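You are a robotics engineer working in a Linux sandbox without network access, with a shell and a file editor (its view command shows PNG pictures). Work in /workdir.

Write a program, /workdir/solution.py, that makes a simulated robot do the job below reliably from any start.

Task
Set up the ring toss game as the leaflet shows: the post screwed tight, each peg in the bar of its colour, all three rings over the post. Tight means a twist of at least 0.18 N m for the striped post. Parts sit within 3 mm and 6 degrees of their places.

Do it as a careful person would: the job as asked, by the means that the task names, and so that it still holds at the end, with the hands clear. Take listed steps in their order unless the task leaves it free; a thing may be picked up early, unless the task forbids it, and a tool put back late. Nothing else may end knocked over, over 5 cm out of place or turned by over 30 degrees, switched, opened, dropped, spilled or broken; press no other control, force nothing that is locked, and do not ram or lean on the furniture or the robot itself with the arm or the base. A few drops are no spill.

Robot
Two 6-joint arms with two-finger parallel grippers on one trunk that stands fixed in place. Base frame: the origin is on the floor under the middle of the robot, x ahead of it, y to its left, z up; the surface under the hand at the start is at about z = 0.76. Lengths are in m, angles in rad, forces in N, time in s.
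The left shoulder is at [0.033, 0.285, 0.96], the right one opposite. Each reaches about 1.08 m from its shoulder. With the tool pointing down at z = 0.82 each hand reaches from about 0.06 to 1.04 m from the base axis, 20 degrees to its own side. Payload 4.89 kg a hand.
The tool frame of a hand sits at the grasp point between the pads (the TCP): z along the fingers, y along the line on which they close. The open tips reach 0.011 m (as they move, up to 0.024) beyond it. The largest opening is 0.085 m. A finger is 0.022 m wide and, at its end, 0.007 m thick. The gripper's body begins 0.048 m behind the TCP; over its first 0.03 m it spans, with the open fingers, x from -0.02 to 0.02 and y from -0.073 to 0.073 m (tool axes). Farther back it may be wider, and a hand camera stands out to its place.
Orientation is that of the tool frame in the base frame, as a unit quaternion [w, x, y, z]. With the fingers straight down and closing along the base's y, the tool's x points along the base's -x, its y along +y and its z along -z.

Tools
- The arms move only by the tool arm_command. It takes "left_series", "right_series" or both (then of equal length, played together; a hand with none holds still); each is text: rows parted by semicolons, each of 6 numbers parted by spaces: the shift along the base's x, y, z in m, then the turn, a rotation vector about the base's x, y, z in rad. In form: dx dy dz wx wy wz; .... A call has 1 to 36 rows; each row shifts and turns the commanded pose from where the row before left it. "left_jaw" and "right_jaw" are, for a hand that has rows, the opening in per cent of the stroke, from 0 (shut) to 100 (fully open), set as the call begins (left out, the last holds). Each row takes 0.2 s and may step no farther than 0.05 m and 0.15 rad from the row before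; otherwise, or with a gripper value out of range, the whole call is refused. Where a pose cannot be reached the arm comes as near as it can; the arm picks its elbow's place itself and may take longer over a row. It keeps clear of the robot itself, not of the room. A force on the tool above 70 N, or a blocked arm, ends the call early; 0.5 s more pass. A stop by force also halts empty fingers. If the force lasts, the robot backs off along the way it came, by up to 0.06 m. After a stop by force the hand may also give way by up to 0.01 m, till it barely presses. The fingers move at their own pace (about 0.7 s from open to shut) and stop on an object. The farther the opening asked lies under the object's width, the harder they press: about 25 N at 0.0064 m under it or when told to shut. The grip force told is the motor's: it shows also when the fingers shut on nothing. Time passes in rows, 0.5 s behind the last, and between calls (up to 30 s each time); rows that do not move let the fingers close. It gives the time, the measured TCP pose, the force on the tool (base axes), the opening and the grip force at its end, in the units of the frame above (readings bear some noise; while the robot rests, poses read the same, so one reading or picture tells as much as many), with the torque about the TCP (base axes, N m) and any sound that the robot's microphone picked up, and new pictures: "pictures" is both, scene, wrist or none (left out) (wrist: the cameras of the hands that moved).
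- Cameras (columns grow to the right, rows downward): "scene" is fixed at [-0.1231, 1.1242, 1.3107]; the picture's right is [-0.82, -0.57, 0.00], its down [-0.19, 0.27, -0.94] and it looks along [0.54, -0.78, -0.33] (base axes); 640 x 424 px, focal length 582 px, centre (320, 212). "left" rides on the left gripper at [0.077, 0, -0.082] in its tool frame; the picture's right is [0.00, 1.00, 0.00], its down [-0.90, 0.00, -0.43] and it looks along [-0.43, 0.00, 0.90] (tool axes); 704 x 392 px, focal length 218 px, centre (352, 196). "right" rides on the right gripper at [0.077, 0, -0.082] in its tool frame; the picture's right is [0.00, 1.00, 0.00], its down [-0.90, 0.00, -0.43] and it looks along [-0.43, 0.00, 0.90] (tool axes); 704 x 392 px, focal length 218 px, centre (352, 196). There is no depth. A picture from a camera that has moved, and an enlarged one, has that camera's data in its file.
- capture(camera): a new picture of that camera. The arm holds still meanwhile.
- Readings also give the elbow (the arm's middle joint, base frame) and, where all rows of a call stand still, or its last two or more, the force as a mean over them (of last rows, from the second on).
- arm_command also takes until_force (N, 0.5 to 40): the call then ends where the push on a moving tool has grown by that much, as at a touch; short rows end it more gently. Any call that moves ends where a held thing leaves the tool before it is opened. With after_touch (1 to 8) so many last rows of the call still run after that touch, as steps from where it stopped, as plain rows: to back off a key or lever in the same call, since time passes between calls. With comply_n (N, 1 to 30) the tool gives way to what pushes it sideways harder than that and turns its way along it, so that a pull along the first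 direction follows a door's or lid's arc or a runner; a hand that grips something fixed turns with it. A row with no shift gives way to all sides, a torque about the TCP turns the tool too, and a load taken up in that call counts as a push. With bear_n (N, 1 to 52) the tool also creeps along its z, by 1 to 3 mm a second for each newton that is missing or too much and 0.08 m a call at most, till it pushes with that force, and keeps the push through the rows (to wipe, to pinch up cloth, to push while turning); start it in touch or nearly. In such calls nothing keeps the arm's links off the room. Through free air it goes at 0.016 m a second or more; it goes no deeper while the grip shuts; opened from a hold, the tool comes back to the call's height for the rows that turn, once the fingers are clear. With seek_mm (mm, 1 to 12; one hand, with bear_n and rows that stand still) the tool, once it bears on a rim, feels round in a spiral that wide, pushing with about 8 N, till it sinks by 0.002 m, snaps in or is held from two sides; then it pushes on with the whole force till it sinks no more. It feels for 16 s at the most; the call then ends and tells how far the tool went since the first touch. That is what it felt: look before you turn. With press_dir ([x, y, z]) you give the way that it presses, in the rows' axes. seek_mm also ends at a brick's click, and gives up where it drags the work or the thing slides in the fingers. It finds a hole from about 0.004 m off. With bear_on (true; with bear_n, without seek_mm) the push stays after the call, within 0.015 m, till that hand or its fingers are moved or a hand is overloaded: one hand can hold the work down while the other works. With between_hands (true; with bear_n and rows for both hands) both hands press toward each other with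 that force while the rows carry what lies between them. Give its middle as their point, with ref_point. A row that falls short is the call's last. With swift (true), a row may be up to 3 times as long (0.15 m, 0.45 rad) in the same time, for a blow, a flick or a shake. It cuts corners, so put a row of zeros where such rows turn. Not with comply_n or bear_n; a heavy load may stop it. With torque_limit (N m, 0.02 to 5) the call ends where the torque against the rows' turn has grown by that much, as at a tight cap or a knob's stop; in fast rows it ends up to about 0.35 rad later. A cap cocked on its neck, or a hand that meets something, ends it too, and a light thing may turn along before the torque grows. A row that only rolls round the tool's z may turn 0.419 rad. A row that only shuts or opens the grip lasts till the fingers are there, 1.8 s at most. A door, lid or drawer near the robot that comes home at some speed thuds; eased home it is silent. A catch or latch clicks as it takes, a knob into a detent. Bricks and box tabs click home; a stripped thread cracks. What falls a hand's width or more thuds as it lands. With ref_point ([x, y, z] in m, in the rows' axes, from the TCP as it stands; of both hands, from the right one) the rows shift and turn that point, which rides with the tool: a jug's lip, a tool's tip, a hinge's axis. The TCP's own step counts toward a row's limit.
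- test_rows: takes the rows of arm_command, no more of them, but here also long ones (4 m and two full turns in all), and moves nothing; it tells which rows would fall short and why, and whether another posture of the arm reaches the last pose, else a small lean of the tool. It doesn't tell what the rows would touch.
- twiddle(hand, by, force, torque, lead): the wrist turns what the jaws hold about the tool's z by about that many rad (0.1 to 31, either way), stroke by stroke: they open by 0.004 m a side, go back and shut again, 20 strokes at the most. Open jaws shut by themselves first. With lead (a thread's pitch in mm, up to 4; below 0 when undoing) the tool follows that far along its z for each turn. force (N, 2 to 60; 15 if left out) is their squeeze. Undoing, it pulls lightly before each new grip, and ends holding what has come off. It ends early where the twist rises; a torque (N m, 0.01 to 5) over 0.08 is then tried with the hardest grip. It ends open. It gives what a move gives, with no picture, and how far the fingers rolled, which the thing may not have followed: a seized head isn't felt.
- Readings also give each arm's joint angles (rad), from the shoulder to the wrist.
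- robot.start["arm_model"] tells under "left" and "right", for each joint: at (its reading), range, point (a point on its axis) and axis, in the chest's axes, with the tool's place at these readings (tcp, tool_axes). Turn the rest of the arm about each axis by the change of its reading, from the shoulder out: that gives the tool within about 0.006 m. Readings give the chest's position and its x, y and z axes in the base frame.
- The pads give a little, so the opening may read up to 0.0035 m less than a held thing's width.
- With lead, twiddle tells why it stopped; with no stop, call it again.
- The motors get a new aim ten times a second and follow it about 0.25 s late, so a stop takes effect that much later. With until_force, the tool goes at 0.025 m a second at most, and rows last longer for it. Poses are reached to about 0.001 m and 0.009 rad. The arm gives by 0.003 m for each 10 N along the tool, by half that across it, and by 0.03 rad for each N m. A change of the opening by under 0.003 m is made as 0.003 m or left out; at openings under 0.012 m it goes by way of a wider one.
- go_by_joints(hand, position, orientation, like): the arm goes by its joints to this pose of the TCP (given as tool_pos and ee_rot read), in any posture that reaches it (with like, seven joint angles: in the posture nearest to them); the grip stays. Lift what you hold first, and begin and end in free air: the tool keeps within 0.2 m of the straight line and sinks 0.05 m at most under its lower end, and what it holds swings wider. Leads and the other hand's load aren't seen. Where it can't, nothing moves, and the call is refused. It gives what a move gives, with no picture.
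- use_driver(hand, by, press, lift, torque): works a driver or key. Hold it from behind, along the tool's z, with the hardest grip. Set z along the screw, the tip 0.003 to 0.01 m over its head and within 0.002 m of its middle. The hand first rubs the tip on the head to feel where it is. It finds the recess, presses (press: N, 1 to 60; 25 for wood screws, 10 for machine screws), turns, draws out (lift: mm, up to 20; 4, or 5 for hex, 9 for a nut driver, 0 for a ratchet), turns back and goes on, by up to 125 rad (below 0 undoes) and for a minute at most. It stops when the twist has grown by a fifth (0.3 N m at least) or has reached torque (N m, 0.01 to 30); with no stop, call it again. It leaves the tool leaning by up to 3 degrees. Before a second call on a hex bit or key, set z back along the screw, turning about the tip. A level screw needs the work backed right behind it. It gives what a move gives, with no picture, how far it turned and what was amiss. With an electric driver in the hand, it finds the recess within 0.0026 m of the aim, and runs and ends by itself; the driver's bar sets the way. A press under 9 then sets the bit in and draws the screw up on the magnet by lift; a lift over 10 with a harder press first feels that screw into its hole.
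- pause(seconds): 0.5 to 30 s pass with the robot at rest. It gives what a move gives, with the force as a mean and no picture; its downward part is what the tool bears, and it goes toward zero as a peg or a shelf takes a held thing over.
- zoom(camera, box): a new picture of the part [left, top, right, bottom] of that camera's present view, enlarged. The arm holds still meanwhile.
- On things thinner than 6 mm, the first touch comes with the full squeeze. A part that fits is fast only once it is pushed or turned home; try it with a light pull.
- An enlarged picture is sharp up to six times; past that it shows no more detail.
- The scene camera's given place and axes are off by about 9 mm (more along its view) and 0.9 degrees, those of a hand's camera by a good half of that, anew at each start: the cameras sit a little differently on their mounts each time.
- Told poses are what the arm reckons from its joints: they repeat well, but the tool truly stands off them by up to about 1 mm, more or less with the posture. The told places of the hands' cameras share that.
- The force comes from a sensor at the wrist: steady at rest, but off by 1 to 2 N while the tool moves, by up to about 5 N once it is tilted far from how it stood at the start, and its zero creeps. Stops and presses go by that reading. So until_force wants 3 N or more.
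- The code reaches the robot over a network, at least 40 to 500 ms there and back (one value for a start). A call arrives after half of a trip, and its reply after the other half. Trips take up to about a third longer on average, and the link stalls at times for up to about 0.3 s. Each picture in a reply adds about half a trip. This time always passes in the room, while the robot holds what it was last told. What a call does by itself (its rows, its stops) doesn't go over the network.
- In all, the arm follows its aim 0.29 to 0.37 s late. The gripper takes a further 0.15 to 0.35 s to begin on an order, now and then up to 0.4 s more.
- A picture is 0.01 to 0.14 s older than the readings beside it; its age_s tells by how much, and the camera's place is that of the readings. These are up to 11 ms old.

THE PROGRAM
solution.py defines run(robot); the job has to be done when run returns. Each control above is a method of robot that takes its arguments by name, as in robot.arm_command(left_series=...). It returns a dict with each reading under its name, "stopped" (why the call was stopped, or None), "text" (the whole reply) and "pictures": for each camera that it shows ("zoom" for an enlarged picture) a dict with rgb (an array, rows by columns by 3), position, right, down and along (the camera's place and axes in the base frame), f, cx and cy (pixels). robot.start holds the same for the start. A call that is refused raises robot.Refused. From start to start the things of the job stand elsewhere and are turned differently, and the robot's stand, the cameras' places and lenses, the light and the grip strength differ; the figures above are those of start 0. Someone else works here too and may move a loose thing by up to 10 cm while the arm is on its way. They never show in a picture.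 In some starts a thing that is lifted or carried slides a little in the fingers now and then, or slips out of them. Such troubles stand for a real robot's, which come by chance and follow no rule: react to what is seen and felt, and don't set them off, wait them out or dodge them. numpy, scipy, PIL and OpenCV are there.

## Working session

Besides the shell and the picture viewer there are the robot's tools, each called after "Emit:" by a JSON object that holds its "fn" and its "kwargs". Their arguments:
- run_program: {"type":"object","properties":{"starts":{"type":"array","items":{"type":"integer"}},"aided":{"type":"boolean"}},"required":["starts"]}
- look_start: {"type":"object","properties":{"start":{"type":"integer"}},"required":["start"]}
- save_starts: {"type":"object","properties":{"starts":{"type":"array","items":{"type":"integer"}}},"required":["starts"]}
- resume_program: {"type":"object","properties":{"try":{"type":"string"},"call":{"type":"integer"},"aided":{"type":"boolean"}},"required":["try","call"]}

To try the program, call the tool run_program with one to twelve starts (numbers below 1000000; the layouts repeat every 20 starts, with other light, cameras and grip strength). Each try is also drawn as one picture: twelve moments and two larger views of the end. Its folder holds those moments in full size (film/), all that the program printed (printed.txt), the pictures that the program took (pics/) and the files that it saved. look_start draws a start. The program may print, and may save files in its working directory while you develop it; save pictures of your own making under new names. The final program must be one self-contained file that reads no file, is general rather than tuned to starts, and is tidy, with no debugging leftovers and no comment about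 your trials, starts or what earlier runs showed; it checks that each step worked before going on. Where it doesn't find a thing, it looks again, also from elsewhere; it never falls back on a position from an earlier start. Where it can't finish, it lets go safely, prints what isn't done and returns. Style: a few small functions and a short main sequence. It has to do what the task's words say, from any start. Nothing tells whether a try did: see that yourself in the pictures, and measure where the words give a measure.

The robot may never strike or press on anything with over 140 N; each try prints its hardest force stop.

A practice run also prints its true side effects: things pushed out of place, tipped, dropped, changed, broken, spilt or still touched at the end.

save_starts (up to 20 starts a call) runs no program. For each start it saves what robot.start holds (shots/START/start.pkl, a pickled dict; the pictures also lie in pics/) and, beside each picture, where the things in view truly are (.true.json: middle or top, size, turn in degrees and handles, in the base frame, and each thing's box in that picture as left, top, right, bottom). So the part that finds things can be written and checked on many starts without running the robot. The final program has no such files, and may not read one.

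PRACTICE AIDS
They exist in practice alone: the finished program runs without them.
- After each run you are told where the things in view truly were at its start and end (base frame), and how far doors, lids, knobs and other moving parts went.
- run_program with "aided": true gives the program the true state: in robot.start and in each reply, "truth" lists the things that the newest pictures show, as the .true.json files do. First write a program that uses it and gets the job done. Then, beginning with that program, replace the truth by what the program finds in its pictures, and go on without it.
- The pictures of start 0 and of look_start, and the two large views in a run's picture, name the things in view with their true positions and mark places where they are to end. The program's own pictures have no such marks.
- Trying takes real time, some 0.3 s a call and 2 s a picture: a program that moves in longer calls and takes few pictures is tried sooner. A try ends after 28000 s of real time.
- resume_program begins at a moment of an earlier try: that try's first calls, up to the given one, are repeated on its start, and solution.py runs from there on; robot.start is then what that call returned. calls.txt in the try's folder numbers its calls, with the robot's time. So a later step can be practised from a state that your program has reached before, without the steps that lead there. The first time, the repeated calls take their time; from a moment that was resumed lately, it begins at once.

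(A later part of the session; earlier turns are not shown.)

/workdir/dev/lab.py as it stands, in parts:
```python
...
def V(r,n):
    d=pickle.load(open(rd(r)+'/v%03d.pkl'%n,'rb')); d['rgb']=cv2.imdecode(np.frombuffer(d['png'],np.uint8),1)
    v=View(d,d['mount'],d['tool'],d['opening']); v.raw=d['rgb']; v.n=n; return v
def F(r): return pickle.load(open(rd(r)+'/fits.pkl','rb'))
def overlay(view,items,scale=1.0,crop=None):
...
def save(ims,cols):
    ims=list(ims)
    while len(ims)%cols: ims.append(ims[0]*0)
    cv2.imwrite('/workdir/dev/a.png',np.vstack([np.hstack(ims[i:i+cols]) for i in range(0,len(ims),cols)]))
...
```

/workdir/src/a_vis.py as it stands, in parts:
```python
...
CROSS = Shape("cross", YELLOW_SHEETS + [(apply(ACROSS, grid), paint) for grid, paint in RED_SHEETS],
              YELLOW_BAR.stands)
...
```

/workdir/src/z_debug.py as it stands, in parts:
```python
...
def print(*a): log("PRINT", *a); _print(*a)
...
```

Emit:
{"fn": "run_program", "kwargs": {"starts": [0,1,8,14]}}

```text
start 0: the program ran to its end; ended at 710 s after 289 calls; force stops 0; side effects: none; picture: runs/014_start0/film.png
truly, at the start (base frame, m): yellow base bar middle [0.64, 0.038, 0.777], turned 171.0 degrees; red cross bar middle [0.642, 0.409, 0.78], turned -49.0 degrees; red peg middle [0.577, -0.166, 0.818], turned -90.0 degrees; yellow peg middle [0.577, -0.232, 0.818], turned -90.0 degrees; yellow peg middle [0.577, -0.298, 0.818], turned -90.0 degrees; red peg middle [0.577, -0.364, 0.818], turned -90.0 degrees; lifebuoy ring middle [0.708, 0.483, 0.777], turned -91.0 degrees; lifebuoy ring middle [0.726, -0.195, 0.777], turned -155.0 degrees; lifebuoy ring middle [0.699, -0.408, 0.776], turned 112.0 degrees; striped post middle [0.574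, 0.341, 0.828], turned -91.0 degrees; peg board middle [0.662, -0.265, 0.774], turned -90.0 degrees; striped menu card middle [0.877, -0.404, 0.799], turned -121.0 degrees; wrapped lifebuoy biscuit middle [0.894, -0.537, 0.831], turned -119.0 degrees; bar board middle [0.642, 0.409, 0.771], turned -91.0 degrees; wrapped lifebuoy biscuit middle [0.895, -0.536, 0.813], turned -122.0 degrees; wrapped whale biscuit middle [0.954, -0.435, 0.831], turned -119.0 degrees
truly, at the end (base frame, m): yellow base bar middle [0.64, 0.037, 0.778], turned 170.0 degrees; red cross bar middle [0.64, 0.037, 0.771], turned -54.0 degrees; red peg middle [0.713, -0.066, 0.811], turned -86.0 degrees; yellow peg middle [0.537, -0.035, 0.812], turned -38.0 degrees; yellow peg middle [0.743, 0.11, 0.812], turned -146.0 degrees; red peg middle [0.567, 0.14, 0.811], turned -85.0 degrees; lifebuoy ring middle [0.708, 0.483, 0.777], turned -91.0 degrees; lifebuoy ring middle [0.724, -0.196, 0.777], turned -163.0 degrees; lifebuoy ring middle [0.699, -0.408, 0.776], turned 112.0 degrees; striped post middle [0.64, 0.037, 0.841], turned -104.0 degrees; bar board middle [0.642, 0.409, 0.771], turned -91.0 degrees; peg board middle [0.662, -0.265, 0.774], turned -90.0 degrees; side plate middle [0.63, -0.69, 0.77], turned -90.0 degrees; wrapped whale biscuit middle [0.847, 0.597, 0.813], turned -54.0 degrees; side plate middle [0.63, 0.79, 0.77], turned -90.0 degrees; wrapped whale biscuit middle [0.849, 0.598, 0.795], turned -56.0 degrees
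A step failed: the cross was not where it had been.
A step failed: the cross is not to be seen.
A step failed: the cross is not to be seen.
A step failed: the cross was not where it had been.
A step failed: the cross was not where it had been.
A step failed: the cross was not where it had been.
Not in place: ring, ring, ring

start 1: the program ran to its end; ended at 914 s after 299 calls; force stops 0; side effects: none; picture: runs/014_start1/film.png
truly, at the start (base frame, m): yellow base bar middle [0.71, 0.089, 0.777], turned 172.0 degrees; red cross bar middle [0.686, 0.428, 0.78], turned -48.0 degrees; red peg middle [0.63, -0.119, 0.818], turned -90.0 degrees; yellow peg middle [0.63, -0.185, 0.818], turned -90.0 degrees; yellow peg middle [0.63, -0.251, 0.818], turned -90.0 degrees; red peg middle [0.63, -0.317, 0.818], turned -90.0 degrees; lifebuoy ring middle [0.75, 0.503, 0.777], turned -90.0 degrees; lifebuoy ring middle [0.744, -0.181, 0.777], turned -105.0 degrees; lifebuoy ring middle [0.766, -0.36, 0.776], turned 23.0 degrees; striped post middle [0.62, 0.358, 0.828], turned -90.0 degrees; peg board middle [0.715, -0.218, 0.774], turned -90.0 degrees; bar board middle [0.686, 0.428, 0.771], turned -90.0 degrees; striped menu card middle [0.927, -0.354, 0.799], turned -121.0 degrees
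truly, at the end (base frame, m): yellow base bar middle [0.711, 0.086, 0.778], turned 171.0 degrees; red cross bar middle [0.711, 0.086, 0.771], turned -54.0 degrees; red peg middle [0.785, -0.016, 0.811], turned -86.0 degrees; yellow peg middle [0.609, 0.012, 0.812], turned -128.0 degrees; yellow peg middle [0.813, 0.16, 0.812], turned 9.0 degrees; red peg middle [0.636, 0.188, 0.811], turned -84.0 degrees; lifebuoy ring middle [0.75, 0.503, 0.777], turned -90.0 degrees; lifebuoy ring middle [0.743, -0.183, 0.777], turned -104.0 degrees; lifebuoy ring middle [0.766, -0.36, 0.776], turned 23.0 degrees; striped post middle [0.711, 0.086, 0.841], turned -101.0 degrees; bar board middle [0.686, 0.428, 0.771], turned -90.0 degrees; peg board middle [0.715, -0.218, 0.774], turned -90.0 degrees; wrapped whale biscuit middle [0.898, 0.647, 0.813], turned -54.0 degrees; side plate middle [0.68, -0.64, 0.77], turned -90.0 degrees; striped menu card middle [0.927, -0.354, 0.799], turned -121.0 degrees; side plate middle [0.68, 0.84, 0.77], turned -90.0 degrees
A step failed: the cross is not to be seen.
A step failed: the cross is not to be seen.
A step failed: the cross is not to be seen.
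A step failed: the cross is not to be seen.
A step failed: the cross is not to be seen.
A step failed: the cross is not to be seen.
Not in place: ring, ring, ring

start 8: the program ran to its end; ended at 811 s after 261 calls; force stops 0; side effects: none; picture: runs/014_start8/film.png
truly, at the start (base frame, m): yellow base bar middle [0.749, 0.048, 0.777], turned 12.0 degrees; red cross bar middle [0.752, 0.349, 0.78], turned -52.0 degrees; red peg middle [0.656, -0.189, 0.818], turned -87.0 degrees; yellow peg middle [0.66, -0.255, 0.818], turned -87.0 degrees; yellow peg middle [0.664, -0.321, 0.818], turned -87.0 degrees; red peg middle [0.668, -0.387, 0.818], turned -87.0 degrees; lifebuoy ring middle [0.82, 0.42, 0.777], turned -94.0 degrees; lifebuoy ring middle [0.733, -0.195, 0.777], turned 95.0 degrees; lifebuoy ring middle [0.829, -0.358, 0.777], turned 90.0 degrees; striped post middle [0.682, 0.283, 0.828], turned -94.0 degrees; bar board middle [0.752, 0.349, 0.771], turned -94.0 degrees; peg board middle [0.747, -0.283, 0.774], turned -87.0 degrees; striped menu card middle [0.994, 0.406, 0.802], turned -55.0 degrees; ring toss leaflet middle [1.02, 0.03, 0.893], turned -90.0 degrees; wrapped whale biscuit middle [1.019, 0.501, 0.831], turned -53.0 degrees; wrapped sailboat biscuit middle [1.086, 0.403, 0.831], turned -54.0 degrees
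truly, at the end (base frame, m): yellow base bar middle [0.749, 0.048, 0.778], turned 12.0 degrees; red cross bar middle [0.749, 0.047, 0.771], turned -33.0 degrees; red peg middle [0.855, -0.021, 0.811], turned -76.0 degrees; yellow peg middle [0.68, -0.058, 0.812], turned -45.0 degrees; yellow peg middle [0.817, 0.154, 0.812], turned -45.0 degrees; red peg middle [0.643, 0.116, 0.811], turned -89.0 degrees; lifebuoy ring middle [0.82, 0.42, 0.777], turned -94.0 degrees; lifebuoy ring middle [0.734, -0.194, 0.777], turned 94.0 degrees; lifebuoy ring middle [0.829, -0.358, 0.777], turned 90.0 degrees; striped post middle [0.749, 0.048, 0.841], turned -109.0 degrees; peg board middle [0.747, -0.283, 0.774], turned -87.0 degrees; bar board middle [0.752, 0.349, 0.771], turned -94.0 degrees; wrapped whale biscuit middle [0.948, 0.597, 0.813], turned -54.0 degrees; side plate middle [0.73, -0.69, 0.77], turned -90.0 degrees; side plate middle [0.73, 0.79, 0.77], turned -90.0 degrees; wrapped whale biscuit middle [0.95, 0.597, 0.795], turned -56.0 degrees
A step failed: the cross was not where it had been.
A step failed: the cross was not where it had been.
A step failed: the cross was not where it had been.
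A step failed: the cross was not where it had been.
A step failed: the cross was not where it had been.
A step failed: the cross was not where it had been.
Not in place: ring, ring, ring

start 14: the program ran to its end; ended at 691 s after 275 calls; force stops 0; side effects: none; picture: runs/014_start14/film.png
truly, at the start (base frame, m): yellow base bar middle [0.744, 0.082, 0.777], turned -92.0 degrees; red cross bar middle [0.748, 0.409, 0.78], turned -50.0 degrees; red peg middle [0.655, -0.14, 0.818], turned -91.0 degrees; yellow peg middle [0.654, -0.206, 0.818], turned -91.0 degrees; yellow peg middle [0.652, -0.272, 0.818], turned -91.0 degrees; red peg middle [0.651, -0.338, 0.818], turned -91.0 degrees; lifebuoy ring middle [0.815, 0.482, 0.777], turned -92.0 degrees; lifebuoy ring middle [0.741, -0.141, 0.777], turned -153.0 degrees; lifebuoy ring middle [0.781, -0.34, 0.777], turned 14.0 degrees; striped post middle [0.679, 0.342, 0.828], turned -92.0 degrees; peg board middle [0.738, -0.241, 0.774], turned -91.0 degrees; striped menu card middle [0.977, -0.354, 0.799], turned -121.0 degrees; side plate middle [0.73, -0.64, 0.77], turned -90.0 degrees; wrapped lifebuoy biscuit middle [0.994, -0.487, 0.831], turned -119.0 degrees
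truly, at the end (base frame, m): yellow base bar middle [0.743, 0.081, 0.778], turned -92.0 degrees; red cross bar middle [0.743, 0.081, 0.771], turned 44.0 degrees; red peg middle [0.834, 0.168, 0.811], turned -17.0 degrees; yellow peg middle [0.828, -0.011, 0.812], turned -153.0 degrees; yellow peg middle [0.657, 0.173, 0.812], turned -139.0 degrees; red peg middle [0.652, -0.006, 0.811], turned -93.0 degrees; lifebuoy ring middle [0.815, 0.482, 0.777], turned -92.0 degrees; lifebuoy ring middle [0.75, 0.08, 0.791], turned -151.0 degrees; lifebuoy ring middle [0.781, -0.34, 0.777], turned 14.0 degrees; striped post middle [0.743, 0.081, 0.841], turned -146.0 degrees; peg board middle [0.738, -0.241, 0.774], turned -91.0 degrees; bar board middle [0.748, 0.409, 0.771], turned -92.0 degrees; side plate middle [0.73, -0.64, 0.77], turned -90.0 degrees; wrapped whale biscuit middle [0.948, 0.647, 0.813], turned -54.0 degrees; side plate middle [0.73, 0.84, 0.77], turned -90.0 degrees; striped menu card middle [0.977, -0.354, 0.799], turned -121.0 degrees
A step failed: the right hand does not get where it should.
A step failed: the right hand does not get where it should.
A step failed: the right hand does not get where it should.
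A step failed: the right hand does not get where it should.
A step failed: the right hand does not get where it should.
A step failed: the right hand does not get where it should.
Not in place: ring, ring, ring
```

```bash
cd /workdir; for s in 0 1 8 14; do echo == $s; grep "hang_ring" -A17 runs/014_start$s/log.txt | cut -c1-170 | grep -v "part ring" | head -$((s==14?24:12)); done
```

```text
== 0
[206 544s] hang_ring ring
[208 549s]    grip [ 0.6886 -0.203   0.7963  0.7851  0.02    0.     -1.5457] 0.0053
[214 563s]     arm_command r {'right_jaw': 0.0} [0.6891, -0.2044, 0.7964] 0.0205 [0.0, 0.1, 0.1] 24.5  
[219 572s]    fit see_cross cross [70] [0.6396 0.0387 0.7817] [ 0.7  0.4  0.  -0.   0.   0. ] 0.21
[224 581s] PRINT A step failed: the cross was not where it had been.
[224 581s] hang_ring ring
[228 589s]    fit see_cross cross [73] [0.639  0.0388 0.7821] [ 0.6 -1.5  0.1  0.   0.  -0.2] 0.19
[239 608s] PRINT A step failed: the cross is not to be seen.
[239 608s] hang_ring ring
[243 616s]    fit see_cross cross [79] [0.6393 0.0388 0.782 ] [ 0.9 -1.5  0.  -0.   0.  -0.3] 0.17
[254 635s] PRINT A step failed: the cross is not to be seen.
[254 635s] hang_ring ring
== 1
[192 646s] hang_ring ring
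[194 652s]    grip [ 0.7073 -0.196   0.7957  0.7771  0.1144  0.     -1.425 ] 0.0053
[200 670s]     arm_command r {'right_jaw': 0.0} [0.7079, -0.1949, 0.797] 0.02 [1.4, 0.6, 1.5] 21.5  
[205 681s]    fit see_cross cross [62] [0.7088 0.0859 0.7817] [-0.8  0.9  0.1  0.   0.  -0.3] 0.21
[216 706s] PRINT A step failed: the cross is not to be seen.
[216 706s] hang_ring ring
[220 717s]    fit see_cross cross [68] [0.7092 0.0861 0.7816] [-0.4  1.1  0.   0.  -0.  -0.3] 0.2
[231 742s] PRINT A step failed: the cross is not to be seen.
[231 742s] hang_ring ring
[235 753s]    fit see_cross cross [74] [0.7091 0.086  0.7816] [-0.4  1.   0.   0.   0.  -0.3] 0.21
[246 778s] PRINT A step failed: the cross is not to be seen.
[246 778s] hang_ring ring
== 8
[196 626s] hang_ring ring
[198 631s]    grip [ 0.7707 -0.1992  0.7966  0.784   0.0484  0.     -1.5093] 0.005
[204 649s]     arm_command r {'right_jaw': 0.0} [0.7707, -0.2004, 0.7976] 0.0203 [-0.9, -0.2, 1.0] 42.9  
[209 659s]    fit see_cross cross [65] [0.7478 0.0504 0.7819] [-0.6  1.8  0.1  0.   0.   0.1] 0.32
[214 671s] PRINT A step failed: the cross was not where it had been.
[214 671s] hang_ring ring
[218 683s]    fit see_cross cross [68] [0.7481 0.0508 0.7821] [-1.6  0.7  0.1  0.   0.   0.5] 0.33
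[223 696s] PRINT A step failed: the cross was not where it had been.
[223 696s] hang_ring ring
[227 707s]    fit see_cross cross [71] [0.748  0.0505 0.7821] [-1.7  0.8  0.1  0.   0.   0.2] 0.32
[230 716s] PRINT A step failed: the cross was not where it had been.
[230 716s] hang_ring ring
== 14
[194 544s] hang_ring ring
[196 547s]    grip [ 0.7806 -0.1458  0.7969  0.784   0.0487  0.     -1.5089] 0.0046
[202 562s]     arm_command r {'right_jaw': 0.0} [0.7795, -0.1466, 0.7972] 0.0199 [-0.3, -0.3, 1.2] 43.2  
[207 570s]    fit see_cross cross [63] [0.7448 0.0823 0.7825] [ 0.3 -0.3  0.2  0.  -0.  -0.7] 0.36
[207 570s]    held 63 [-0.7  1.1 -1.2 -0.   0.  -0. ] [0.52 0.64 0.58 0.5  0.41 0.27 0.36 0.45 0.31]
[209 572s]    fit see_cross cross [64] [0.745  0.0821 0.7826] [ 0.2 -0.2  0.  -0.  -0.  -0.1] 0.4
[209 572s]    held 64 [-0.7 -0.4  0.9  0.   0.1 -0. ] [0.61 0.61 0.6  0.48 0.37 0.28 0.32 0.43 0.36]
[211 574s]    fit see_cross cross [65] [0.7452 0.0823 0.7826] [ 0.2  0.3  0.1  0.  -0.  -0.1] 0.41
[211 574s]    held 65 [ 0.7  0.4 -0.9 -0.  -0.1 -0. ] [0.55 0.66 0.63 0.49 0.36 0.28 0.42 0.45 0.36]
[213 575s]    fit see_cross cross [66] [0.745  0.0822 0.7827] [-0.2 -0.2  0.   0.  -0.   0.1] 0.41
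[213 575s]    held 66 [-0.7 -0.4  0.9  0.   0.2  0. ] [0.65 0.67 0.68 0.48 0.37 0.28 0.42 0.44 0.33]
[213 575s]    seat [ 0.788   0.0764  0.8113  0.7772  0.0621  0.     -1.4856] [   0.5   -0.3 -129.5    0.2   -0.     0.2] [-1.809  0.873]
[221 598s]    fit see_cross cross [67, 68] [0.7449 0.0825 0.7822] [-0.2  0.3 -0.5 -0.   0.   0.7] 0.48
[221 598s]    INSPECT ring [-5.8 -4.4  0.9 -0.   0.   0. ] [0.64 0.64 0.64 0.64 0.05 0.07]
[221 598s] push_ring ring  
--
[227 606s] hang_ring ring
[231 615s]    fit see_cross cross [71, 72] [0.7448 0.0826 0.782 ] [-0.1  0.1 -0.1 -0.  -0.   0. ] 0.46
[231 615s]    INSPECT ring [-5.8 -4.4  0.7 -0.   0.   0. ] [0.64 0.64 0.64 0.64 0.07]
[231 615s] push_ring ring  
[233 618s] PRINT A step failed: the right hand does not get where it should.
[237 622s] survey [0.07] 
[237 622s] hang_ring ring
[241 631s]    fit see_cross cross [75, 76] [0.7448 0.0825 0.7821] [-0.  -0.1  0.1 -0.   0.  -0. ] 0.46
```

```bash
cd /workdir/dev; python3 - <<'E'
from lab import *
ims=[]
for r,n in (('14/0',70),('14/1',62),('14/8',65),('14/14',63)):
    f=[f for f in F(r) if n in f[3] and f[0]=='see_cross'][0]
    ims.append(overlay(V(r,n),[(CROSS,f[7])],1.0))
for r,n in (('14/1',63),('14/1',66)):
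    f=[f for f in F(r) if 62 in f[3] and f[0]=='see_cross'][0]
    ims.append(overlay(V(r,n),[(CROSS,f[7])],1.0))
    print([(round(f[8],2),f[7][:3,3]) for f in F(r) if f[3]==[n]])
save(ims,2)
E
```

```text
[(np.float64(0.42), array([0.7107, 0.0854, 0.7819])), (np.float64(0.11), array([0.7124, 0.1045, 0.7773])), (np.float64(0.13), array([0.7301, 0.0994, 0.7825])), (np.float64(0.27), array([0.702 , 0.0971, 0.7832]))]
[(np.float64(0.09), array([0.7528, 0.0968, 0.7797])), (np.float64(0.1), array([0.7252, 0.0962, 0.7856])), (np.float64(0.13), array([0.7295, 0.0807, 0.7845])), (np.float64(0.06), array([0.7529, 0.0554, 0.7813]))]
```

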